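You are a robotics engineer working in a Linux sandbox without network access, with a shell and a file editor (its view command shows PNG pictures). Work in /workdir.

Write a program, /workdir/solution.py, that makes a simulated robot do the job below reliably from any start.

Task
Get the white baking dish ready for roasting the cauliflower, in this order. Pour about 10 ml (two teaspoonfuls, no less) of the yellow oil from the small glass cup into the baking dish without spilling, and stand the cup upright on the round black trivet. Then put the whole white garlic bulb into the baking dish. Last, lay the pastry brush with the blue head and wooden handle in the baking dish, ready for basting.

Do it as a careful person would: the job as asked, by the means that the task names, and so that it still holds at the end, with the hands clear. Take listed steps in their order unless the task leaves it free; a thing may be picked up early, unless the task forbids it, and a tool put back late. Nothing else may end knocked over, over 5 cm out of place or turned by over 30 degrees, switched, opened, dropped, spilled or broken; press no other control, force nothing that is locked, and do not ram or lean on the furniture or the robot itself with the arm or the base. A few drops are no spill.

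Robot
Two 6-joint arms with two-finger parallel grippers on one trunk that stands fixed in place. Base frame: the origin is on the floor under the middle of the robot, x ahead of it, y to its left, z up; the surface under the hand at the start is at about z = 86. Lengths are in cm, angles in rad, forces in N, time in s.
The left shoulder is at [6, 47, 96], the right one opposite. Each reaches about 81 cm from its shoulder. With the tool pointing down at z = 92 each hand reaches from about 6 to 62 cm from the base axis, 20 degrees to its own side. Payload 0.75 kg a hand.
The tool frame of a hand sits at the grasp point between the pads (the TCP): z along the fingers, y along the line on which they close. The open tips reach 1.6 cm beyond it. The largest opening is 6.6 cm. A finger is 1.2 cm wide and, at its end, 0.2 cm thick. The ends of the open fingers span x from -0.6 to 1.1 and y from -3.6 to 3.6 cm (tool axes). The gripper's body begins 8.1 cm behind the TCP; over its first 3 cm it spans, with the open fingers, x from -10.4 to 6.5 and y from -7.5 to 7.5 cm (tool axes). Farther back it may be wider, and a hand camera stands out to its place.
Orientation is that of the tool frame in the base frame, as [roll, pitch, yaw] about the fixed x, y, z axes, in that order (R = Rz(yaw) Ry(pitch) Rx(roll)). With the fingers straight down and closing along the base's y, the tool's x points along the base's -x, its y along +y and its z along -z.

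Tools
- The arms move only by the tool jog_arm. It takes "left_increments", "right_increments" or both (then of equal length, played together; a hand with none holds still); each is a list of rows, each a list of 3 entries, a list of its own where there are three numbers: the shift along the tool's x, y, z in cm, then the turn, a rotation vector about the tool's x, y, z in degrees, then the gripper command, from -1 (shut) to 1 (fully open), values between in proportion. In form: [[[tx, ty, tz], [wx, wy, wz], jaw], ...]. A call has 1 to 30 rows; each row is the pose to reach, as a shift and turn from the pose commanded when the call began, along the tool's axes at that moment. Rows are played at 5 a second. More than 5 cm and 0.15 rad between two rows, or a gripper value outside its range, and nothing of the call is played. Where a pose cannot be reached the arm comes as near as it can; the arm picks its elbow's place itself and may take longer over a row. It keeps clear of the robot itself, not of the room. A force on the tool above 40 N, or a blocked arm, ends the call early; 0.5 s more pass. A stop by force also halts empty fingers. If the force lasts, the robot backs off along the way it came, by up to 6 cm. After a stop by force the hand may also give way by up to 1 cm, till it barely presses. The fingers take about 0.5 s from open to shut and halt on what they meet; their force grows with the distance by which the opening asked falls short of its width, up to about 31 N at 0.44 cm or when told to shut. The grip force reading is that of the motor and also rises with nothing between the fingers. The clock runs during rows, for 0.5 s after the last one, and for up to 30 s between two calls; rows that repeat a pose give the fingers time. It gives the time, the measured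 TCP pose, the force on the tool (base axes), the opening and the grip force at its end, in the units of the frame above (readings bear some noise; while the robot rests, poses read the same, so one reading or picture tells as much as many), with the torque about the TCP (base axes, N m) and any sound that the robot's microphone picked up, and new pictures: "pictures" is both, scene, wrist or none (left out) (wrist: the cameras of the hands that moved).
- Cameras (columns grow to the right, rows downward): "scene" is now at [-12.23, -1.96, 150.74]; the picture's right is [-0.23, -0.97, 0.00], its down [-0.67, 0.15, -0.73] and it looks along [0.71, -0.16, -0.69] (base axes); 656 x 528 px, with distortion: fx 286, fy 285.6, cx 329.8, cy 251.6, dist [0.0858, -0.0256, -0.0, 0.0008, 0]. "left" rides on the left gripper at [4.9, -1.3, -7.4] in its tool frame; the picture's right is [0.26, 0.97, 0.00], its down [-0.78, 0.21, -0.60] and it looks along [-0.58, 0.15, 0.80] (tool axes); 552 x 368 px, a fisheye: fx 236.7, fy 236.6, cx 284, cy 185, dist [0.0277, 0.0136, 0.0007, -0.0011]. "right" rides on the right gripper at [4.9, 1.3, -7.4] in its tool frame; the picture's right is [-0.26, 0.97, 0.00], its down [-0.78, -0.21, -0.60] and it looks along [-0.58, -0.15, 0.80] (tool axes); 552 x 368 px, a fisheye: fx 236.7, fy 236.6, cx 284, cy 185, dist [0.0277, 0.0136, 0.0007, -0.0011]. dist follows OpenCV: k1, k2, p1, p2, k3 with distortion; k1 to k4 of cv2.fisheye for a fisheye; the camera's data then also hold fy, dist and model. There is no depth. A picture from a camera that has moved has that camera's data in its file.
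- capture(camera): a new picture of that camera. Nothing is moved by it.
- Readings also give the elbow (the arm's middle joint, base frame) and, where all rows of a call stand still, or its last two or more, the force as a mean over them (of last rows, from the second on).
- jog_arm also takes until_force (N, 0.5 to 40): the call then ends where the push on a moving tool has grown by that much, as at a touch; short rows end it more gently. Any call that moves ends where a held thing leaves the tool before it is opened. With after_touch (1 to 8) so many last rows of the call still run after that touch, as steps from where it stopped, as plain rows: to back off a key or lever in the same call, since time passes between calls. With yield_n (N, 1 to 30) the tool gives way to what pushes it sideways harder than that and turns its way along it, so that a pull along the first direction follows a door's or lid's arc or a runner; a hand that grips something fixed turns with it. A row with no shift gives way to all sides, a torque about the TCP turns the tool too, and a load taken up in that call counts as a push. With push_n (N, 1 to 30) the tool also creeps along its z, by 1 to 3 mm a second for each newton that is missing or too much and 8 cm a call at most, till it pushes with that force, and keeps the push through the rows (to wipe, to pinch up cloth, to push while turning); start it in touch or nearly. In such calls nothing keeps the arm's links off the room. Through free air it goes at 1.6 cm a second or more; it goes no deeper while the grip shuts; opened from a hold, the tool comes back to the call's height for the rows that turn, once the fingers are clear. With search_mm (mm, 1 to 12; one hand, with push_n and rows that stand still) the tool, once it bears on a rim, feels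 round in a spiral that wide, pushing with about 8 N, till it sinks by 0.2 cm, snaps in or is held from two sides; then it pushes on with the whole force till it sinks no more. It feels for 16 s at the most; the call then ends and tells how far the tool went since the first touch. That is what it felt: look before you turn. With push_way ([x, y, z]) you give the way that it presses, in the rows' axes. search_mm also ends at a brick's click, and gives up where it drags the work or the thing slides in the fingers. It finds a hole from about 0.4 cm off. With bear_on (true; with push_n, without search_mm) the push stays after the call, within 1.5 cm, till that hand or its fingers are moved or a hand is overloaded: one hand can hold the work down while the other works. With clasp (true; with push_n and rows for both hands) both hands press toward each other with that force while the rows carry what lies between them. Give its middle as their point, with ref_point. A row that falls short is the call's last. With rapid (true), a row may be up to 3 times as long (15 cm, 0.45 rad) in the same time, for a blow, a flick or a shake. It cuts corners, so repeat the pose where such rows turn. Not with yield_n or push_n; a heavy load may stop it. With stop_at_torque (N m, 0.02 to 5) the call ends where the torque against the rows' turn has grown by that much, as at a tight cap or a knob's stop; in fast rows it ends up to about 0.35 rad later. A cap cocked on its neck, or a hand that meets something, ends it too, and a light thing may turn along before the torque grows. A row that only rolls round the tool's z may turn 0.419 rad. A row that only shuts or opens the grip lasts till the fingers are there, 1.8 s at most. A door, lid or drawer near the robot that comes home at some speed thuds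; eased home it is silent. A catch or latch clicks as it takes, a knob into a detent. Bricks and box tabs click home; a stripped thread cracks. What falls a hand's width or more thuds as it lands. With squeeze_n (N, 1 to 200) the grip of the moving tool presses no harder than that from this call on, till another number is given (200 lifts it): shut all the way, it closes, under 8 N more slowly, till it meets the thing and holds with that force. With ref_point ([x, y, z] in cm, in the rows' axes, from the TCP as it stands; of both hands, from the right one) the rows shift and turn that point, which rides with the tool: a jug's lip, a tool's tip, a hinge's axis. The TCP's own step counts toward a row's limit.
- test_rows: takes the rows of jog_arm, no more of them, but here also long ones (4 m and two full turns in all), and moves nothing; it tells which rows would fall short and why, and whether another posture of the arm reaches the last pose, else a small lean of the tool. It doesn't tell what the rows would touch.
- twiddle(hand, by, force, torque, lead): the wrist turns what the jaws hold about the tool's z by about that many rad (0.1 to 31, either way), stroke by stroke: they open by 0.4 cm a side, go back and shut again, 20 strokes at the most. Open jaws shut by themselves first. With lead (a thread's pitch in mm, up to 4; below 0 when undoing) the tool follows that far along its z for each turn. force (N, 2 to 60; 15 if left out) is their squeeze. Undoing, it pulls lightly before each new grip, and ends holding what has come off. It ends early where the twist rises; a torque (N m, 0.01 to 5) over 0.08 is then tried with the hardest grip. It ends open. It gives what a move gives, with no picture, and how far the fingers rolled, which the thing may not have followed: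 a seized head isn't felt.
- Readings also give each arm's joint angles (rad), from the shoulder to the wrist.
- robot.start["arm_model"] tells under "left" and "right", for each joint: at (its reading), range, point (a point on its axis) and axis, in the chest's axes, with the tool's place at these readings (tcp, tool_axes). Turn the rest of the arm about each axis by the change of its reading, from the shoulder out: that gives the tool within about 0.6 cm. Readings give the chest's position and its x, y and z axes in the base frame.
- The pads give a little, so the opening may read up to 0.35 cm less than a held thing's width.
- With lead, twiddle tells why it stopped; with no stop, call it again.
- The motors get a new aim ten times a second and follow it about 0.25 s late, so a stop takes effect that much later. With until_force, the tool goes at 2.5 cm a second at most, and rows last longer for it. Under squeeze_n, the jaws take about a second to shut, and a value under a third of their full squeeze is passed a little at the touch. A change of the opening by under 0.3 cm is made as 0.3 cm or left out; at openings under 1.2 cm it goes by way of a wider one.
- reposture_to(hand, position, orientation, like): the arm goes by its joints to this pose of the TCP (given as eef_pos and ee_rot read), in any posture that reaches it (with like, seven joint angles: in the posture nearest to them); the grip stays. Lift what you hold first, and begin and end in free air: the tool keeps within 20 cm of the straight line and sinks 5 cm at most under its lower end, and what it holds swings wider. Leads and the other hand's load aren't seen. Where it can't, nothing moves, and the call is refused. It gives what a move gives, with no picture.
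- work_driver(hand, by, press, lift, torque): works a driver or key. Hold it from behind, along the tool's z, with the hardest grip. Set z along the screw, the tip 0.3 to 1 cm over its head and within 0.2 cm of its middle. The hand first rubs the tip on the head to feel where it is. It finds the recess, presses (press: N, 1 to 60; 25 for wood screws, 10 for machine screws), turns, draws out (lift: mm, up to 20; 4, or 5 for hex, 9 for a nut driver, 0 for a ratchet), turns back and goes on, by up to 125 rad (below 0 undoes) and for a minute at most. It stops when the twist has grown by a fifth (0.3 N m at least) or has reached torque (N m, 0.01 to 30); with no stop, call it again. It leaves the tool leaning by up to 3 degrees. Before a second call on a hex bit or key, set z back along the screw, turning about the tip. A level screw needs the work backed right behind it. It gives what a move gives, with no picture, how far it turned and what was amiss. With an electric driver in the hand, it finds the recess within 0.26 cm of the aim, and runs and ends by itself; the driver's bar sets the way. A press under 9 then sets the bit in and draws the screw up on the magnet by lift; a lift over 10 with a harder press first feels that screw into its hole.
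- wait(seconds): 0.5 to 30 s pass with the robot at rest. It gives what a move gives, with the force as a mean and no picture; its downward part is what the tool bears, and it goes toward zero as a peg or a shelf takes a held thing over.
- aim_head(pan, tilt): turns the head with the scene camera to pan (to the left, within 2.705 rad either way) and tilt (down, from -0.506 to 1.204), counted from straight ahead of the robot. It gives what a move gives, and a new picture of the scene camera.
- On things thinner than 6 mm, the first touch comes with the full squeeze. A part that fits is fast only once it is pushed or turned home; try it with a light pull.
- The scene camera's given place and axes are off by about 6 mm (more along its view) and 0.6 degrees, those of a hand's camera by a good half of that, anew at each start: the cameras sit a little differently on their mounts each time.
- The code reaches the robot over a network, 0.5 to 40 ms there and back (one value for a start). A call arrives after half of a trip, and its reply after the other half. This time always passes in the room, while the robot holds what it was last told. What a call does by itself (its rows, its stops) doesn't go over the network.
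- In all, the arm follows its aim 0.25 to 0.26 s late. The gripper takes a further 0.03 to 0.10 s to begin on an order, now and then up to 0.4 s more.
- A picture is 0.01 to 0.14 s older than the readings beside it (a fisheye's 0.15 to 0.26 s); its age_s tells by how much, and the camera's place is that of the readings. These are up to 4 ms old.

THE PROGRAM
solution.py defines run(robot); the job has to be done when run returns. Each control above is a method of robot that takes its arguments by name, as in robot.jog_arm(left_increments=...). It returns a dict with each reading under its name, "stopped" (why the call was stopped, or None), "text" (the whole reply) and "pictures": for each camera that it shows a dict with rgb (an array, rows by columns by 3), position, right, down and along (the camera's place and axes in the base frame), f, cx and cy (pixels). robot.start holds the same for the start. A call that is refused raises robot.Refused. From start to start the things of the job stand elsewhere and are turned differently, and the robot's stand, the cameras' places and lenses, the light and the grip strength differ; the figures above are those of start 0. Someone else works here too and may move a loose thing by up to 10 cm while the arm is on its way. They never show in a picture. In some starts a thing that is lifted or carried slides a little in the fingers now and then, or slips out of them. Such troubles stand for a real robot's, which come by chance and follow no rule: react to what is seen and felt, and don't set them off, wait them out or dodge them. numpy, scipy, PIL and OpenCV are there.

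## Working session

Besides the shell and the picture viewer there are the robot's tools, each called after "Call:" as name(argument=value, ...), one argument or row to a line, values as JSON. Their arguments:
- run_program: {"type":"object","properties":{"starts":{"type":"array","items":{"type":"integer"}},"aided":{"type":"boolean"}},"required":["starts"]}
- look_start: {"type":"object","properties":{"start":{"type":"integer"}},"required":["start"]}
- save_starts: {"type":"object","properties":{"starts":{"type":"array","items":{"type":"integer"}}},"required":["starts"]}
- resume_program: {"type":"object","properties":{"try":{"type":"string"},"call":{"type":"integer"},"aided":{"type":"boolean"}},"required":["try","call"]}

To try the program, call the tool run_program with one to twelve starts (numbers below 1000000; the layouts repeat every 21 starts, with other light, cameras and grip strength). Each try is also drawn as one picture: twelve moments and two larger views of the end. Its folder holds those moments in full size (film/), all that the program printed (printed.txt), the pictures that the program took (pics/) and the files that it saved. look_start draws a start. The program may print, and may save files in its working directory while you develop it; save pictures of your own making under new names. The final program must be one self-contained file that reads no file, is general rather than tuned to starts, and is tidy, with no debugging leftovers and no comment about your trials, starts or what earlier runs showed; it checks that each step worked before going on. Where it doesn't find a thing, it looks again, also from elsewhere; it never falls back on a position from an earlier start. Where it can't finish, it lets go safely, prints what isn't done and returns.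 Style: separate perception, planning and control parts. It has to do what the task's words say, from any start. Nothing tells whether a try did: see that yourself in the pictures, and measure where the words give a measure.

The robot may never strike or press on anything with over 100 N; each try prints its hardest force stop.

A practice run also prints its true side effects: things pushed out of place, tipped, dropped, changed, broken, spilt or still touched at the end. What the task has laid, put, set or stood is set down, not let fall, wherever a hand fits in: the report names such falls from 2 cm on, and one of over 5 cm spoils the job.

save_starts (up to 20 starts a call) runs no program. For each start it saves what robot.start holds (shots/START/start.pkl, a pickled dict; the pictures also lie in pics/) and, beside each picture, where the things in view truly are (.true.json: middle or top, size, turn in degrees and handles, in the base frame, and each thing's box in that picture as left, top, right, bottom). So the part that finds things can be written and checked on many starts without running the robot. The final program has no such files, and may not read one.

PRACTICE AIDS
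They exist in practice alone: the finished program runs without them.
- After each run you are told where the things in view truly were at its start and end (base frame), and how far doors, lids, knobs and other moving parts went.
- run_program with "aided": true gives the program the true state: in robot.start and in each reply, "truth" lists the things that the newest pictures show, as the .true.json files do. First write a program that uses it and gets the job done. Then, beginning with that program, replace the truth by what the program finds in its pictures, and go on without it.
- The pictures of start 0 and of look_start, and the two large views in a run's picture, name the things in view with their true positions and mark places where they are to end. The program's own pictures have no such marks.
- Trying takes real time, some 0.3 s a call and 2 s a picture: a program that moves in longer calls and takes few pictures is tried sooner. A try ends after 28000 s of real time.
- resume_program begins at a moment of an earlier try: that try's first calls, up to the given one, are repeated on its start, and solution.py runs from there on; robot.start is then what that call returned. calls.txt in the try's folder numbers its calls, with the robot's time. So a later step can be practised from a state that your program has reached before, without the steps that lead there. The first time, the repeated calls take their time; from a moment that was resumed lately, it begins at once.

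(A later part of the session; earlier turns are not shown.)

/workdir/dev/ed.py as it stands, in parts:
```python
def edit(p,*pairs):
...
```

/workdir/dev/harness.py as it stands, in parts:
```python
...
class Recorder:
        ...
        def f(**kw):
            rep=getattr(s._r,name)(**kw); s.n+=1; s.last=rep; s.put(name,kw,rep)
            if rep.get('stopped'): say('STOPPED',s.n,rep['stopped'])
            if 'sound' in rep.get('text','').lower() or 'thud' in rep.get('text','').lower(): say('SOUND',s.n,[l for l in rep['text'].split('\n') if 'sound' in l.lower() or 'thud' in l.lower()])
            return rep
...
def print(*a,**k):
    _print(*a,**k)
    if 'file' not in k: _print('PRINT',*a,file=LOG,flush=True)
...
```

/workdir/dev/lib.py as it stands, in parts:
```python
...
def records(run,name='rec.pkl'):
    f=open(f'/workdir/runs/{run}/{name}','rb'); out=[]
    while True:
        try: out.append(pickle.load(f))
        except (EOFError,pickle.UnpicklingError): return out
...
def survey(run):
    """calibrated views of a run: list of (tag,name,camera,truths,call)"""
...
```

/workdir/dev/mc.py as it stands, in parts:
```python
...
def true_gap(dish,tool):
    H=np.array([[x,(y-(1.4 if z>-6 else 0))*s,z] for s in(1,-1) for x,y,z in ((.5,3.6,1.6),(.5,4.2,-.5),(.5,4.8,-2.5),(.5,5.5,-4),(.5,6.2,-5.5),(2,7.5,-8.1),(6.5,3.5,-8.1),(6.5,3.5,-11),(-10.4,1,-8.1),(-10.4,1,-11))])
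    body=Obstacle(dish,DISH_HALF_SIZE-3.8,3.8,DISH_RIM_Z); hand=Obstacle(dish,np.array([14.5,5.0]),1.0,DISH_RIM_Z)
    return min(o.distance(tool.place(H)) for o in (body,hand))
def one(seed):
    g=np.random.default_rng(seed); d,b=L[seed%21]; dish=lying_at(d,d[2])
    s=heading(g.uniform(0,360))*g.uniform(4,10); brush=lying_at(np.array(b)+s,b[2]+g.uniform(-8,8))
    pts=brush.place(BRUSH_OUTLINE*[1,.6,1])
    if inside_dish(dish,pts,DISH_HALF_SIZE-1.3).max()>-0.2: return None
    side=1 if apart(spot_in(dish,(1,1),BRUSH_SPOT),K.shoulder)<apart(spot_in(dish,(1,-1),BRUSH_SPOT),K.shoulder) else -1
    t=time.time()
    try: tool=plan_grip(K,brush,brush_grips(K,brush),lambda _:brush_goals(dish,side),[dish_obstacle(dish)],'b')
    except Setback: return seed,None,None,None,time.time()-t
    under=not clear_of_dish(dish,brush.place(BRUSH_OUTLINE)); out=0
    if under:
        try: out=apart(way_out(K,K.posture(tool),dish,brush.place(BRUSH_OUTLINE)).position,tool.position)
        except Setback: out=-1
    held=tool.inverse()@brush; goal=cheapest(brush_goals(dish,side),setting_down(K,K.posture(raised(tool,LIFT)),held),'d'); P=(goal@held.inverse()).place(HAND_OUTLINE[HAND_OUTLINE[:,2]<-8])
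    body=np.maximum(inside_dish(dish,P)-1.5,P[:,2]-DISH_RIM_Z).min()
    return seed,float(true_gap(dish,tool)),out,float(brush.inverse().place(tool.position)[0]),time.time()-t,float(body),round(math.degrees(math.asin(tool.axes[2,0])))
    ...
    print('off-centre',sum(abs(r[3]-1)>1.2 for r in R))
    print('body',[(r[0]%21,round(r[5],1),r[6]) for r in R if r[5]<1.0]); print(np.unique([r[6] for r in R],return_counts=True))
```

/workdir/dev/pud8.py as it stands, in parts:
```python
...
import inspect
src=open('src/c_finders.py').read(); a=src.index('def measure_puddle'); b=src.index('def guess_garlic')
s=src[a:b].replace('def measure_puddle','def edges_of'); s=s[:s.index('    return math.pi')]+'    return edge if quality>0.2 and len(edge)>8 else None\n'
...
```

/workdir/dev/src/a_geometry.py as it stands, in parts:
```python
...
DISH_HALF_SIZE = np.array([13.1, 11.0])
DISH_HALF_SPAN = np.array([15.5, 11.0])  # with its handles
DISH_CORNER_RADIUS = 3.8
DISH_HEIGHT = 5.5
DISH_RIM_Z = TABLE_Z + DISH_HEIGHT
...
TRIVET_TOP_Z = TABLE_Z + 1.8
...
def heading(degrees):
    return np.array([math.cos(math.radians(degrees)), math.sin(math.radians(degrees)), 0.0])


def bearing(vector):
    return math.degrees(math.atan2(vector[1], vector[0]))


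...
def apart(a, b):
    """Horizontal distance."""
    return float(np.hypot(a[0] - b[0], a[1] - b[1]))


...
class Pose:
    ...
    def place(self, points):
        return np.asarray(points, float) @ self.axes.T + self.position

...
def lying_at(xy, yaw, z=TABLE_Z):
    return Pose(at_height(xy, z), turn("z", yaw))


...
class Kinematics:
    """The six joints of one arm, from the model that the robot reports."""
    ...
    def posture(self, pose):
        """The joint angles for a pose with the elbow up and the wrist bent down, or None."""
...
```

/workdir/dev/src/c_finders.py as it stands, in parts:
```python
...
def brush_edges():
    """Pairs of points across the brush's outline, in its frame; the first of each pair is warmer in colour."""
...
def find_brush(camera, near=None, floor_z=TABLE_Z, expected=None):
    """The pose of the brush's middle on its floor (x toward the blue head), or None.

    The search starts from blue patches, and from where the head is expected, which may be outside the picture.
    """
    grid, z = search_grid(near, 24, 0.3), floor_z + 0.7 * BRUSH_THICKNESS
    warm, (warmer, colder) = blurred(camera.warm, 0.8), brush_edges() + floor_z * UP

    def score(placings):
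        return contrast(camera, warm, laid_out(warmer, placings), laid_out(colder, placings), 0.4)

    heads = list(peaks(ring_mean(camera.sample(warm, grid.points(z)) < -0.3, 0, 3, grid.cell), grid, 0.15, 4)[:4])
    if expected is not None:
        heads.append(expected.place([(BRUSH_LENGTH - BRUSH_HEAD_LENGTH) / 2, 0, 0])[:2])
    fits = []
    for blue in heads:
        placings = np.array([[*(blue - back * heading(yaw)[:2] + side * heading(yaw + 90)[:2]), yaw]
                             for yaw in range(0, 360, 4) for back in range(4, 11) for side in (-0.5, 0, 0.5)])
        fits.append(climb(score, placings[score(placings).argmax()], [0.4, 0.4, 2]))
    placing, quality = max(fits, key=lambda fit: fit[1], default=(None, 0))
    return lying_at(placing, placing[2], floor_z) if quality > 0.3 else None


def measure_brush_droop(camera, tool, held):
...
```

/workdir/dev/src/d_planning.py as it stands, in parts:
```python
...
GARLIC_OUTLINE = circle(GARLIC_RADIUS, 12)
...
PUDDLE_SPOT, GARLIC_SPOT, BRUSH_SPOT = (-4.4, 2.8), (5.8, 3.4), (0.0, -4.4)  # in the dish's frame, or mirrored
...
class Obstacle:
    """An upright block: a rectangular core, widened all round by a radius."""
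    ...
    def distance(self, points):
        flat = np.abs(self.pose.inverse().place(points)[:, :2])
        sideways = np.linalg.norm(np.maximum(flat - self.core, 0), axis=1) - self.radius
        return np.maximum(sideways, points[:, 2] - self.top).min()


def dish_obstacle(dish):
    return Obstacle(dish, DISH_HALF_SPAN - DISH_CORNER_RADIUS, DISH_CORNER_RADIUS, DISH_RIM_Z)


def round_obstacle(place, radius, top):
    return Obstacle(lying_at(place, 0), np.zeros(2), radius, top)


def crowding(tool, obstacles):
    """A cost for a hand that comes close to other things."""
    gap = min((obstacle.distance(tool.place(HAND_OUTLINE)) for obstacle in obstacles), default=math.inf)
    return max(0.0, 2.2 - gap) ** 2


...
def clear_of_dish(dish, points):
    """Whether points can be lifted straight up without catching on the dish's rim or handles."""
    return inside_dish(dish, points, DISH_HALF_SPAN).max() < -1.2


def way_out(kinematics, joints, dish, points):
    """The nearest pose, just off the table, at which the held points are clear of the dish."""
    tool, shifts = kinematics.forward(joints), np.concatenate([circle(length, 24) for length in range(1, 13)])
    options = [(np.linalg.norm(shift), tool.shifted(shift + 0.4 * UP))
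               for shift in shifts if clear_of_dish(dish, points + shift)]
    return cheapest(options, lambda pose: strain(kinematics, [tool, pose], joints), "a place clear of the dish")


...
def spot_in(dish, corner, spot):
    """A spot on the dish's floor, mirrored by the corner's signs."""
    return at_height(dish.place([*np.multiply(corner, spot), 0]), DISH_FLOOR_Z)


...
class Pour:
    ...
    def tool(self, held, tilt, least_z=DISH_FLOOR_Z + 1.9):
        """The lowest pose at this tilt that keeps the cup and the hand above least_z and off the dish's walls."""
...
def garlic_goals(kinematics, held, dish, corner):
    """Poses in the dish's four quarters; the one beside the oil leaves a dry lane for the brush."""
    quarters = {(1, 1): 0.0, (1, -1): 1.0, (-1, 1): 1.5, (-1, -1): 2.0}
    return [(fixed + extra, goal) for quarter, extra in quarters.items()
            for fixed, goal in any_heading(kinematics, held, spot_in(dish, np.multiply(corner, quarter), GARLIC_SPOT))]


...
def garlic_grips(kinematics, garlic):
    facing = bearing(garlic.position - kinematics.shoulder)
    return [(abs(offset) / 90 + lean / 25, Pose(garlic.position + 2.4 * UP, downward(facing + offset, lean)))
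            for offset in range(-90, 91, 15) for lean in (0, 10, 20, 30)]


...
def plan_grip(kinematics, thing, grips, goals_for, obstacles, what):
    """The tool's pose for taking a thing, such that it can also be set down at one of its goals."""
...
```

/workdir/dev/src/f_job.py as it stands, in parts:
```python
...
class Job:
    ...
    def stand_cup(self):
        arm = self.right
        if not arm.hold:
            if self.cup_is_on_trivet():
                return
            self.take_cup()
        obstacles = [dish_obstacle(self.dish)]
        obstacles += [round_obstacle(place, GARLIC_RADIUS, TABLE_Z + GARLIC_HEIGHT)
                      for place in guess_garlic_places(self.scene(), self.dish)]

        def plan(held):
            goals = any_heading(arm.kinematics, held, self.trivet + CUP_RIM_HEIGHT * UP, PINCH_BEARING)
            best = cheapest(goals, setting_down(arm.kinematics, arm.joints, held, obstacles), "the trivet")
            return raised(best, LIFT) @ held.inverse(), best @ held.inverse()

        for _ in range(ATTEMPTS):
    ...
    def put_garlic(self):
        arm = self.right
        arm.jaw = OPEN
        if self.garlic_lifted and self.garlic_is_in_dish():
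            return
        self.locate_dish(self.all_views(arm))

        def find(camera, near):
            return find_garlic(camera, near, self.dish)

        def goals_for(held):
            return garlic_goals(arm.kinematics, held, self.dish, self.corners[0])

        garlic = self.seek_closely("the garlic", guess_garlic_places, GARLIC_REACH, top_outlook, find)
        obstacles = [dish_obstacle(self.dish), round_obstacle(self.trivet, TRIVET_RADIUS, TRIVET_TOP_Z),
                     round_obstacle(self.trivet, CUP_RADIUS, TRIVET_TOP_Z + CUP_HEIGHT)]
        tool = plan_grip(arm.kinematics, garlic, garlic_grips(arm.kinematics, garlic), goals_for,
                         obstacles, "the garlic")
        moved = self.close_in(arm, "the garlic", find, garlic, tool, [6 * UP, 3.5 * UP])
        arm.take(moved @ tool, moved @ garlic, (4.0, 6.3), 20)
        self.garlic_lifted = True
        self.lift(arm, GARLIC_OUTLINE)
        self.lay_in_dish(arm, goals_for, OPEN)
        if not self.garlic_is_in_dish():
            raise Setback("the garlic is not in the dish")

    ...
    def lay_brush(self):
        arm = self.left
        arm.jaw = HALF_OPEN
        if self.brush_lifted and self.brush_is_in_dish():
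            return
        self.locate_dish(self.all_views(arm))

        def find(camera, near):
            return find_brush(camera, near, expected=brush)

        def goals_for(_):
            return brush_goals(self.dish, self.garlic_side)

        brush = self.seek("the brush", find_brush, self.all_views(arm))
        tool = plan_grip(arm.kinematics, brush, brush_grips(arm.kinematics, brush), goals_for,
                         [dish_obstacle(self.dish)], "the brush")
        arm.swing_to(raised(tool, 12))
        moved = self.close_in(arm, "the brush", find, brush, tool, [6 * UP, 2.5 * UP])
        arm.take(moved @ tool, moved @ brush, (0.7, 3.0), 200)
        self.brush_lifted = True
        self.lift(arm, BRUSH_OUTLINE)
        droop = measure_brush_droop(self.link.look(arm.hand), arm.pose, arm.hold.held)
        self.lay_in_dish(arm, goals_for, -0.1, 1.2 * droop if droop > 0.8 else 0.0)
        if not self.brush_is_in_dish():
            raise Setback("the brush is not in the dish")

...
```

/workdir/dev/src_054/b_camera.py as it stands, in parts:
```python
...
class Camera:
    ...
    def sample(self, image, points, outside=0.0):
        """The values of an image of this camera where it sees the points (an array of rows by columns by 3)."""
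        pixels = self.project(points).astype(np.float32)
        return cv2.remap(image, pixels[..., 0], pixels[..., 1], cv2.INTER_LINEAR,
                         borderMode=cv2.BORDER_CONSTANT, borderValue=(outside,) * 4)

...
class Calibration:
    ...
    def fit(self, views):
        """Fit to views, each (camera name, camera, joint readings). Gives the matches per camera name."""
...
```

View /workdir/dev/v.png

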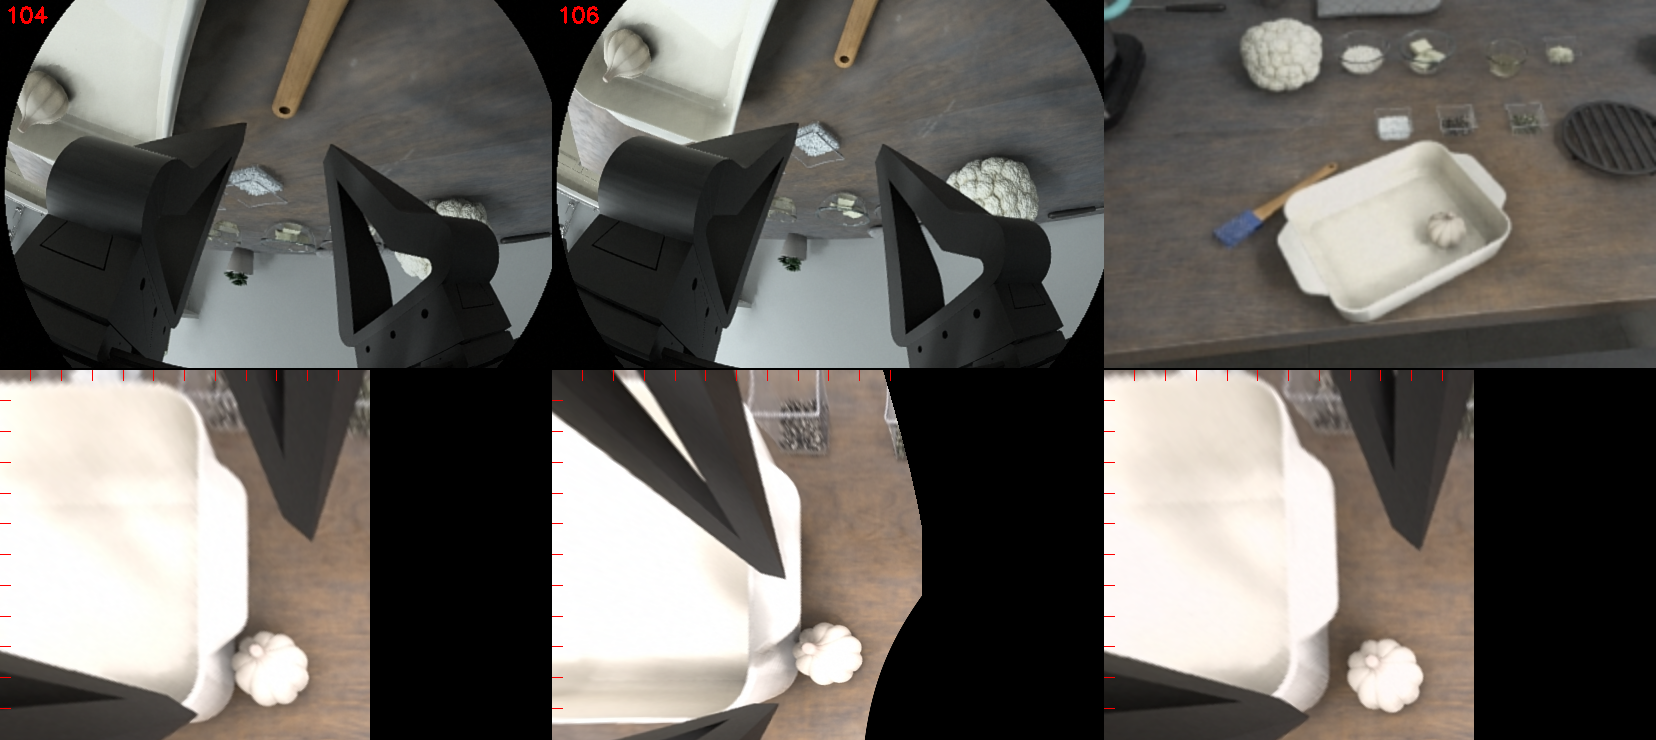

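```bash
cd /workdir/dev; python - <<'E'
from ed import edit
edit('d_planning.py',
('''def dish_obstacle(dish):
    return Obstacle(dish, DISH_HALF_SPAN - DISH_CORNER_RADIUS, DISH_CORNER_RADIUS, DISH_RIM_Z)
''','''def dish_obstacles(dish):
    """Its body and its handles."""
    return [Obstacle(dish, DISH_HALF_SIZE - DISH_CORNER_RADIUS, DISH_CORNER_RADIUS, DISH_RIM_Z),
            Obstacle(dish, np.array([DISH_HALF_SPAN[0] - 1.8, DISH_HANDLE_WIDTH / 2]), 1.8, DISH_RIM_Z)]
'''),
('    return max(0.0, 2.2 - gap) ** 2\n','    return max(0.0, 2.2 - gap) ** 2 + 10 * max(0.0, 0.8 - gap)\n'))
edit('a_geometry.py',('DISH_CORNER_RADIUS = 3.8\n','DISH_HANDLE_WIDTH = 8.6  # at its end\nDISH_CORNER_RADIUS = 3.8\n'))
edit('f_job.py',
('obstacles = [dish_obstacle(self.dish)]\n','obstacles = dish_obstacles(self.dish)\n'),
('obstacles = [dish_obstacle(self.dish), round','obstacles = [*dish_obstacles(self.dish), round'),
('[dish_obstacle(self.dish)], "the brush")','dish_obstacles(self.dish), "the brush")'))
edit('c_finders.py',
('''    placing, quality = max(fits, key=lambda fit: fit[1], default=(None, 0))
    return lying_at(placing, placing[2], floor_z) if quality > 0.3 else None
''','''    placing, quality = max(fits, key=lambda fit: fit[1], default=(None, 0))
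    in_view = 1.0 if expected is None else np.isfinite(camera.sample(warm, expected.place(warmer)[None], np.nan)).mean()
    return lying_at(placing, placing[2], floor_z) if quality > np.clip(0.5 * in_view, 0.15, 0.3) else None
'''))
s=open('mc.py').read().replace('[dish_obstacle(dish)]','dish_obstacles(dish)').replace("hand=Obstacle(dish,np.array([14.5,5.0]),1.0,DISH_RIM_Z)","hand=dish_obstacles(dish)[1]")
s=s[:s.index("    print('body'")]; open('mc.py','w').write(s)
E
cat > t3.py <<'E'
from lib import *
S={v[4]:v for v in survey('059_start26')}
e=lying_at((44.66,13.77),130)
for n in (104,106):
    c=S[n][2]; f=find_brush(c,e.position,expected=e); print(n,f and (f.position,bearing(f.axes[:,0])),np.isfinite(c.sample(c.warm,e.place(brush_edges()[0])[None],np.nan)).mean())
E
python t3.py
cat > mcg.py <<'E'
from lib import *
from multiprocessing import Pool
L=[((35.4,-1.8,-171),(34.1,-29.1),(35,-48.8)),((38,-6,-90),(38.2,-35.6),(54.5,-41.7)),((33.3,-1.5,-101),(37.6,-23.1),(39.5,-45.3)),((37.9,-.7,-86),(38.2,-35.4),(54.7,-42.9)),((35.5,10.4,-174),(35.8,-16.8),(36.5,-36.1)),((37.1,-2.6,113),(38.7,-27.6),(52.2,-40.7)),((35.4,-1.2,0),(32,-21.3),(32.6,-44.8)),((35.4,-9.8,1),(38.6,-29.1),(34.8,-50)),((34.9,-8.9,174),(33.6,-28.2),(41.8,-47.2)),((36.2,-12.8,174),(34.5,-30.3),(41,-50.5)),((34.5,4.5,-2),(30.7,-15.1),(42.1,-39.1)),((40.8,11.9,-89),(30.7,-11.4),(38.9,-30.5)),((42.5,-4.7,87),(47.5,-28.1),(36.8,-45.4)),((38,-1,-90),(38,-24.3),(38.8,-41.4)),((43,-6,-90),(34,-36.9),(55.8,-42.8)),((37.3,-4,-179),(33.4,-24.8),(32.9,-43.5)),((37,3,-83),(32.3,-18.6),(31.5,-34.7)),((36.2,.2,-106),(42.5,-23.4),(32.3,-42)),((39.2,-10.1,99),(42.3,-36.9),(59.8,-42.4)),((38.6,-11.2,1),(29.5,-28.8),(40,-48.2)),((36.3,2.3,-167),(30,-20.8),(48.9,-36.4))]
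st=records('052_start4200')[0][4]; K=Kinematics(st,'right'); KL=Kinematics(st,'left')
H=np.array([[x,y*s,z] for s in(1,-1) for x,y,z in ((1.1,3.6,1.6),(-.6,3.6,1.6),(.5,4.2,-.5),(1.3,4.8,-2.5),(-.8,4.8,-2.5),(.5,5.1,-3.1),(.5,5.5,-4),(.5,6.2,-5.5),(2,7.5,-8.1),(6.5,3.5,-8.1),(6.5,3.5,-11),(-10.4,1,-8.1),(-10.4,1,-11))])
def one(seed):
    g=np.random.default_rng(seed); d,b,t=L[seed%21]; dish=lying_at(d,d[2])
    garlic=lying_at(np.array(b)+heading(g.uniform(0,360))[:2]*g.uniform(4,10),0); p=garlic.place(GARLIC_OUTLINE)
    obs=[*dish_obstacles(dish),round_obstacle(t,9,TRIVET_TOP_Z),round_obstacle(t,4,TRIVET_TOP_Z+4.4)]
    if obs[0].distance(p)<-0.3 or obs[1].distance(p)<-1.5 or obs[2].distance(p)<0.1: return None
    corner=min(product((1,-1),repeat=2),key=lambda c:apart(spot_in(dish,c,BRUSH_SPOT),KL.shoulder)+apart(spot_in(dish,c,GARLIC_SPOT),K.shoulder))
    t0=time.time()
    try: tool=plan_grip(K,garlic,garlic_grips(K,garlic),lambda h:garlic_goals(K,h,dish,corner),obs,'b')
    except Setback: return seed,None
    out=0
    if not clear_of_dish(dish,p):
        try: w=way_out(K,K.posture(tool),dish,p); out=apart(w.position,tool.position)
        except Setback: out=-1
    return seed,float(min(o.distance(tool.place(H)) for o in obs)),out,time.time()-t0
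if __name__=='__main__':
    with Pool(2) as p: R=[r for r in p.map(one,range(int(sys.argv[1])),4) if r]
    print(len(R),'unreachable',[(r[0],r[0]%21) for r in R if r[1] is None]); R=[r for r in R if r[1] is not None]
    print('under',sum(r[2]!=0 for r in R),'no way out',sum(r[2]<0 for r in R),'max out',max(r[2] for r in R),'time',max(r[3] for r in R),np.mean([r[3] for r in R]))
    print('gap<0.6',[(r[0],r[0]%21,round(r[1],1)) for r in R if r[1]<0.6])
E
export OMP_NUM_THREADS=1 OPENBLAS_NUM_THREADS=1; timeout 280 python mc.py 630; timeout 280 python mcg.py 315
```

```text
104 (array([44.46, 13.42, 86.  ]), 132.5) 0.3723404255319149
106 (array([44.56, 13.24, 86.  ]), 133.0) 0.2765957446808511
621 unreachable []
under 77 no way out 0 max out 5.0018930846590965 time 3.257398843765259 0.40137571413159945
gap<0.5 [(568, 1, -0.5, -6.0)]
off-centre 30
277 unreachable []
under 29 no way out 0 max out 4.000235420133358 time 27.88989496231079 1.7275262937649063
gap<0.6 [(265, 13, 0.6)]
```

```bash
cd /workdir/dev; cat mk.py; python mk.py; wc -l ../solution.py; awk 'length>120' ../solution.py | head; python -m pyflakes ../solution.py 2>&1 | head; ls ../runs | tail -3
```

```text
import sys,glob
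src=''.join(open(f).read() for f in sorted(glob.glob('/workdir/dev/src/*.py')))
if len(sys.argv)>1: src+=open('/workdir/dev/harness.py').read()+''.join(open('/workdir/dev/'+f).read() for f in sys.argv[1:])
open('/workdir/solution.py','w').write(src)
1713 ../solution.py
python3.13: No module named pyflakes
059_start37
059_start38
059_start41
```

```bash
cd /workdir/dev; cat src/f_job.py
```

```text
# ======================================================================================
# The job
# ======================================================================================

OIL_AIM, OIL_ENOUGH = 11.3, 10.9  # ml; 10 and a margin for the error of the measure
OIL_RUNNING = 6.0  # ml; a puddle of this size leaves no doubt that the oil runs
OIL_UNSEEN = 3.5  # ml; so much may count as poured on the strength of the tilt alone
SLOWEST_FLOW, FASTEST_FLOW = 0.6, 2.0  # ml for each further degree of tilt
PUDDLE_WEIGHTS = {"left": 1.0, "scene": 0.87, "right": 0.83}  # the poorer a camera's view, the less it counts
FIRST_TILT, LAST_TILT = 25.0, 90.0
DISH_DOUBT = 0.06  # a misfit above this may mean that the dish has been moved
ATTEMPTS = 5
HEAD_PANS, HEAD_TILT = (-0.1, -0.55, 0.35), 0.8
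PARKING = {"right": (28, -20, 112), "left": (28, -5, 112)}
OUTLOOKS = {
    "left": [(34, 25, 109), (40, 25, 101, 0, 50), (40, 30, 101, 0, -50), (46, 40, 104, -15),
             (46, 35, 102, 25, 0, 20), (38, 30, 102, 10, 0, -20)],
    "right": [(35, 10, 110), (42, 15, 102, 0, 50), (42, 8, 102, 0, -50), (46, 25, 106, -15), (54, 28, 101, 5),
              (60, 22, 100, 28, 0, -20), (57, 15, 100, 25, 0, 20), (56, 12, 100, 10)]}


class Job:
    def __init__(self, robot):
        self.link = Link(robot)
        self.right, self.left = Arm(self.link, "right"), Arm(self.link, "left")
        self.pan = self.dish = self.trivet = None
        self.corners = list(product((1, -1), repeat=2))  # where in the dish the oil may go; only one once it is chosen
        self.oil = self.oil_seen = 0.0  # poured so far, and the largest puddle that has been measured
        self.tilt = FIRST_TILT  # how far the cup has been tipped for it
        self.garlic_lifted = self.brush_lifted = False
        self.garlic_side = None  # the sign of its y in the dish's frame

    # ---- looking

    def park(self, arm):
        pose = outlook(arm.kinematics, *PARKING[arm.hand])
        if arm.pose.gap(pose)[0] > 3:
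            arm.swing_to(pose)

    def scene(self, pan=HEAD_PANS[0]):
        if pan != self.pan:
            self.link.call("aim_head", pan=pan, tilt=HEAD_TILT)
            self.pan = pan
        return self.link.look("scene")

    def head_views(self):
        return (self.scene(pan) for pan in HEAD_PANS)

    def all_views(self, arm):
        """Pictures from ever other places: a free arm gets out of the head's way, and then looks too."""
        self.park(arm)
        yield from self.head_views()
        for numbers in OUTLOOKS[arm.hand]:
            arm.swing_to(outlook(arm.kinematics, *numbers))
            yield self.link.look(arm.hand)

    def views_past(self, arm):
        """Pictures of the head, for which a hand that holds something rises out of the way if need be."""
        yield self.scene()
        arm.rise(12)
        yield from self.head_views()

    def rising_views(self, arm):
        """Pictures of a hand's camera from where it is, and then from higher up."""
        yield self.link.look(arm.hand)
        arm.rise(6)
        yield self.link.look(arm.hand)

    def close_views(self, arm, poses):
        for pose in poses:
            if arm.kinematics.posture(pose) is not None:
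                arm.swing_to(pose)
                yield self.link.look(arm.hand)

    @staticmethod
    def first_found(find, views):
        return next((found for found in map(find, views) if found is not None), None)

    def seek(self, what, find, views):
        found = self.first_found(find, views)
        if found is None:
            raise Setback(f"{what} is nowhere to be seen")
        return found

    def seek_closely(self, what, guess, reach, closer, find):
        """Look with the right hand's camera at the places within reach that a picture from afar suggests."""
        arm = self.right

        def confirm(place):
            views = self.close_views(arm, [closer(arm.kinematics, place)])
            return self.first_found(lambda camera: find(camera, place), views)

        def follow_up(camera):
            places = [place for place in guess(camera, self.dish) if apart(place, arm.kinematics.shoulder) < reach]
            return self.first_found(confirm, places[:3])

        return self.seek(what, follow_up, self.all_views(arm))

    def calibrate(self):
        self.park(self.right)
        self.park(self.left)
        views = [("scene", self.scene(), None)]
        for arm in (self.left, self.right):
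            for numbers in OUTLOOKS[arm.hand]:
                arm.swing_to(outlook(arm.kinematics, *numbers))
                views.append((arm.hand, self.link.look(arm.hand), self.link.joint_readings(arm.hand)))
            self.park(arm)
        if min(self.link.calibration.fit(views).values()) < 40:
            raise Setback("the cameras' pictures do not agree")

    def locate_dish(self, views):
        """Find the dish anew, without swapping its ends. Tells whether it has been moved."""
        known, self.dish = self.dish, self.seek("the baking dish", find_dish, views)
        if known is None:
            return True
        swing = wrapped(bearing(self.dish.axes[:, 0]) - bearing(known.axes[:, 0]), 180)
        self.dish = Pose(self.dish.position, turn("z", swing) @ known.axes)
        return apart(self.dish.position, known.position) > 1.0 or abs(swing) > 5

    def locate_trivet(self, views):
        """Find the trivet anew. Tells whether it has been moved."""
        known, self.trivet = self.trivet, self.seek("the trivet", find_trivet, views)
        return known is None or apart(self.trivet, known) > 3.0

    # ---- taking and carrying

    def close_in(self, arm, what, find, thing, tool, stages):
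        """Bring the tool near its grip by stages, each a shift from it, and after each see where the thing is by then.

        Gives the small change of the thing's pose that the tool has to follow.
        """
        moved = Pose(np.zeros(3), np.eye(3))
        for index, shift in enumerate(stages):
            arm.settle((moved @ tool).shifted(shift), 0.3 if index else 1.0, pace=1.2 if index else 2.5)
            seen = self.first_found(lambda camera: find(camera, thing.position), self.rising_views(arm))
            if seen is None or apart(seen.position, thing.position) > 2.5:
                raise Setback(f"{what} is no longer where it was")
            moved = seen @ thing.inverse()
        return moved

    def work_in_dish(self, arm, stages):
        """Run the generator stages() and look at the dish whenever it pauses; start over if the dish has been moved."""
        start, allowed = arm.pose, DISH_DOUBT
        for _ in range(ATTEMPTS):
            misfits = (dish_misfit(self.scene(), self.dish) for _ in stages())
            alarm = next((misfit for misfit in misfits if misfit > allowed), None)
            if alarm is None:
                return
            arm.lift_level(start.position[2])
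            self.park(self.left if arm is self.right else self.right)
            arm.move(start, pace=2.0)
            if not self.locate_dish(self.head_views()):  # the hand only hid too much of it
                allowed = alarm + DISH_DOUBT
        raise Setback("the dish does not stay in its place")

    def lift(self, arm, outline):
        """Lift what the hand has taken; if it lies under the dish's rim or handle, draw it out first."""
        points = (arm.pose @ arm.hold.held).place(outline)
        if not clear_of_dish(self.dish, points):
            arm.settle(way_out(arm.kinematics, arm.joints, self.dish, points), 0.5, tries=1, pace=0.8)
            arm.hold.origin = arm.joints
        arm.move(raised(arm.pose, LIFT), pace=1.2)

    def lay_in_dish(self, arm, goals_for, jaw, droop=0.0):
        """Set down what the hand has lifted at the best of its goals; what droops is carried higher by that much."""
        held = arm.hold.held

        def stages():
            goal = cheapest(goals_for(held), setting_down(arm.kinematics, arm.joints, held), "the dish")
            tool = goal @ held.inverse()
            arm.settle(raised(tool, LIFT + droop), 0.5, pace=2.0)
            yield
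            arm.move(raised(tool, 1.5), pace=1.2)
            yield
            arm.move(raised(tool, 0.1), pace=0.6)

        if droop:
            arm.rise(droop)
        self.work_in_dish(arm, stages)
        arm.release(jaw)
        arm.move(raised(arm.pose, LIFT + 1), pace=1.2)

    # ---- the oil

    def take_cup(self):
        arm = self.right
        arm.jaw = HALF_OPEN
        self.locate_dish(self.all_views(arm))
        self.locate_trivet(self.all_views(arm))
        rim = self.seek_closely("the oil cup", guess_cup_places, CUP_REACH, cup_outlook, find_cup)
        tool, cup = plan_pinch(arm.kinematics, rim.position)
        back = before_pinch(tool).position - tool.position
        moved = self.close_in(arm, "the cup", find_cup, rim, tool, [back, 0.45 * back])
        arm.take(moved @ tool, moved @ cup, (0.08, 1.6), 200)
        arm.move(raised(before_pinch(moved @ tool), LIFT - 3), pace=1.0)

    def look_at_held_cup(self):
        """Measure how the cup hangs in the fingers, and give that pose."""
        arm = self.right
        rim = find_held_cup(self.link.look("right"), arm.pose @ arm.hold.held)
        if rim is not None:
            arm.hold.held = arm.pose.inverse() @ rim
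        return arm.hold.held

    def carry_cup(self, plan):
        """Go to the tool pose that plan(held) gives with its result; plan anew there, as the cup may have slid."""
        for _ in range(2):
            hover, result = plan(self.look_at_held_cup())
            self.right.settle(hover, 0.5, pace=2.0)
        return result

    def poured(self, pour):
        """The oil in the dish (ml). A hand or a reflection can hide some of it, so the largest measure counts."""
        cup = self.right.pose @ self.right.hold.held
        measures = {name: measure_puddle(self.link.look(name), pour.spot, cup) for name in PUDDLE_WEIGHTS}
        volumes = [volume * PUDDLE_WEIGHTS[name] for name, volume in measures.items() if volume is not None]
        if not volumes:
            raise Setback("the dish's floor is hidden")
        return max(volumes)

    def tip_further(self, pour, held):
        """Tip the cup by a step that cannot give much more than what is missing, and see how much has come."""
        step = np.clip((OIL_AIM - self.oil) / FASTEST_FLOW, 0.9, 3.0)
        self.tilt += step
        self.corners = [pour.corner]
        self.right.move(pour.tool(held, self.tilt), turn_pace=2.0, hold=12)
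        self.oil_seen = max(self.oil_seen, self.poured(pour))
        at_least = self.oil + step * SLOWEST_FLOW if self.oil > OIL_RUNNING else 0.0
        self.oil = np.clip(at_least, self.oil_seen, self.oil_seen + OIL_UNSEEN)

    def pouring_stages(self):
        """Lower the cup into the dish, tip it on till there is enough oil, and raise it again."""
        arm = self.right

        def plan(held):
            way = plan_pour(self.link.kinematics, arm.joints, held, self.dish, self.corners)
            return way.hover(held), way

        pour = self.carry_cup(plan)
        self.left.swing_to(plan_watch(self.left.kinematics, pour, arm.hold.held))
        yield
        held = self.look_at_held_cup()
        over_rim = pour.tool(held, FIRST_TILT - 8, DISH_RIM_Z + 0.8)
        arm.move(over_rim, turn_pace=4.0)
        yield
        arm.move(pour.tool(held, FIRST_TILT), pace=1.0)
        while self.oil < OIL_ENOUGH and self.tilt < LAST_TILT:
            yield
            self.tip_further(pour, held)
        arm.move(pour.tool(held, FIRST_TILT), turn_pace=4.0)
        arm.move(over_rim, pace=1.0)
        arm.move(pour.hover(held), turn_pace=4.0)

    def pour_oil(self):
        self.take_cup()
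        self.work_in_dish(self.right, self.pouring_stages)
        if self.oil < OIL_ENOUGH:
            raise Setback(f"the cup gave only {self.oil:.0f} ml")
        print(f"Poured about {self.oil:.1f} ml.")
        self.park(self.left)

    def cup_is_on_trivet(self):
        arm = self.right
        self.locate_trivet(self.all_views(arm))
        poses = [raised(closer(arm.kinematics, self.trivet), 2) for closer in (cup_outlook, top_outlook)]
        rim = self.first_found(lambda camera: find_cup(camera, self.trivet, TRIVET_TOP_Z), self.close_views(arm, poses))
        return rim is not None and apart(rim.position, self.trivet) < TRIVET_RADIUS - 3

    def stand_cup(self):
        arm = self.right
        if not arm.hold:
            if self.cup_is_on_trivet():
                return
            self.take_cup()
        obstacles = dish_obstacles(self.dish)
        obstacles += [round_obstacle(place, GARLIC_RADIUS, TABLE_Z + GARLIC_HEIGHT)
                      for place in guess_garlic_places(self.scene(), self.dish)]

        def plan(held):
            goals = any_heading(arm.kinematics, held, self.trivet + CUP_RIM_HEIGHT * UP, PINCH_BEARING)
            best = cheapest(goals, setting_down(arm.kinematics, arm.joints, held, obstacles), "the trivet")
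            return raised(best, LIFT) @ held.inverse(), best @ held.inverse()

        for _ in range(ATTEMPTS):
            tool = self.carry_cup(plan)
            if not self.locate_trivet(self.views_past(arm)):
                arm.move(raised(tool, 1.2), pace=1.2)
                if not self.locate_trivet(self.views_past(arm)):
                    break
                arm.lift_level(tool.position[2] + LIFT)
        else:
            raise Setback("the trivet does not stay in its place")
        arm.move(raised(tool, -0.15), pace=0.5)
        arm.release(HALF_OPEN)
        arm.move(before_pinch(arm.pose), pace=1.0)
        arm.rise(6)
        if not self.cup_is_on_trivet():
            raise Setback("the cup does not stand on the trivet")

    # ---- the garlic and the brush

    def garlic_is_in_dish(self):
        self.locate_dish(self.all_views(self.right))
        place = self.first_found(lambda camera: find_garlic_in_dish(camera, self.dish), self.head_views())
        if place is not None:
            self.garlic_side = math.copysign(1, self.dish.inverse().place(place)[1])
        return place is not None

    def put_garlic(self):
        arm = self.right
        arm.jaw = OPEN
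        if self.garlic_lifted and self.garlic_is_in_dish():
            return
        self.locate_dish(self.all_views(arm))

        def find(camera, near):
            return find_garlic(camera, near, self.dish)

        def goals_for(held):
            return garlic_goals(arm.kinematics, held, self.dish, self.corners[0])

        garlic = self.seek_closely("the garlic", guess_garlic_places, GARLIC_REACH, top_outlook, find)
        obstacles = [*dish_obstacles(self.dish), round_obstacle(self.trivet, TRIVET_RADIUS, TRIVET_TOP_Z),
                     round_obstacle(self.trivet, CUP_RADIUS, TRIVET_TOP_Z + CUP_HEIGHT)]
        tool = plan_grip(arm.kinematics, garlic, garlic_grips(arm.kinematics, garlic), goals_for,
                         obstacles, "the garlic")
        moved = self.close_in(arm, "the garlic", find, garlic, tool, [6 * UP, 3.5 * UP])
        arm.take(moved @ tool, moved @ garlic, (4.0, 6.3), 20)
        self.garlic_lifted = True
        self.lift(arm, GARLIC_OUTLINE)
        self.lay_in_dish(arm, goals_for, OPEN)
        if not self.garlic_is_in_dish():
            raise Setback("the garlic is not in the dish")

    def brush_is_in_dish(self):
        self.locate_dish(self.all_views(self.left))
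        return self.first_found(lambda camera: find_brush_in_dish(camera, self.dish), self.head_views()) is not None

    def lay_brush(self):
        arm = self.left
        arm.jaw = HALF_OPEN
        if self.brush_lifted and self.brush_is_in_dish():
            return
        self.locate_dish(self.all_views(arm))

        def find(camera, near):
            return find_brush(camera, near, expected=brush)

        def goals_for(_):
            return brush_goals(self.dish, self.garlic_side)

        brush = self.seek("the brush", find_brush, self.all_views(arm))
        tool = plan_grip(arm.kinematics, brush, brush_grips(arm.kinematics, brush), goals_for,
                         dish_obstacles(self.dish), "the brush")
        arm.swing_to(raised(tool, 12))
        moved = self.close_in(arm, "the brush", find, brush, tool, [6 * UP, 2.5 * UP])
        arm.take(moved @ tool, moved @ brush, (0.7, 3.0), 200)
        self.brush_lifted = True
        self.lift(arm, BRUSH_OUTLINE)
        droop = measure_brush_droop(self.link.look(arm.hand), arm.pose, arm.hold.held)
        self.lay_in_dish(arm, goals_for, -0.1, 1.2 * droop if droop > 0.8 else 0.0)
        if not self.brush_is_in_dish():
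            raise Setback("the brush is not in the dish")

    # ---- setbacks

    def let_go(self, arm):
        """Put back what the hand holds, open it and lift it clear."""
        if arm.hold:
            above = way_up(arm.kinematics, arm.hold.origin, LIFT)
            arm.lift_level(above.position[2])
            arm.move(above, pace=2.0)
            arm.move(arm.kinematics.forward(arm.hold.origin), pace=0.8)
        if arm.jaw == SHUT:
            arm.release(OPEN if arm.opening > 2.5 else HALF_OPEN)
        if arm.pose.position[2] < TABLE_Z + 12:
            arm.rise(TABLE_Z + 13 - arm.pose.position[2])

    def clear_hands(self):
        for arm in (self.left, self.right):
            self.let_go(arm)
            self.park(arm)

    def persist(self, step):
        """Try a step till it works, each time after a setback with the hands cleared. Tells whether it did."""
        for attempt in range(ATTEMPTS):
            try:
                if attempt:
                    self.clear_hands()
                step()
                return True
            except Setback as setback:
                print(f"Setback: {setback}.")
        return False


def run(robot):
    job = Job(robot)
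    steps = {"calibrate the cameras": job.calibrate,
             "pour the oil into the dish": job.pour_oil,
             "stand the cup on the trivet": job.stand_cup,
             "put the garlic into the dish": job.put_garlic,
             "lay the brush in the dish": job.lay_brush}
    for index, step in enumerate(steps.values()):
        if not job.persist(step):
            job.persist(job.clear_hands)
            print("Not done: " + "; ".join(list(steps)[index:]) + ".")
            return
    print("Done.")
```

```bash
cd /workdir; python - <<'E'
import ast,re,collections
s=open('solution.py').read()
t=ast.parse(s)
defs=[]
for n in ast.walk(t):
    if isinstance(n,(ast.FunctionDef,ast.ClassDef)): defs.append(n.name)
for n in t.body:
    if isinstance(n,ast.Assign):
        for x in ast.walk(n.targets[0]):
            if isinstance(x,ast.Name): defs.append(x.id)
    if isinstance(n,(ast.Import,ast.ImportFrom)):
        for a in n.names: defs.append((a.asname or a.name).split('.')[0])
for d in sorted(set(defs)):
    if len(re.findall(r'\b'+d+r'\b',s))<2: print('unused',d)
print(re.findall(r'open\(|truth|imwrite|save\(',s))
E
cp solution.py dev/final_060.py; cp -r dev/src dev/src_060
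```

```text
unused __matmul__
[]
```

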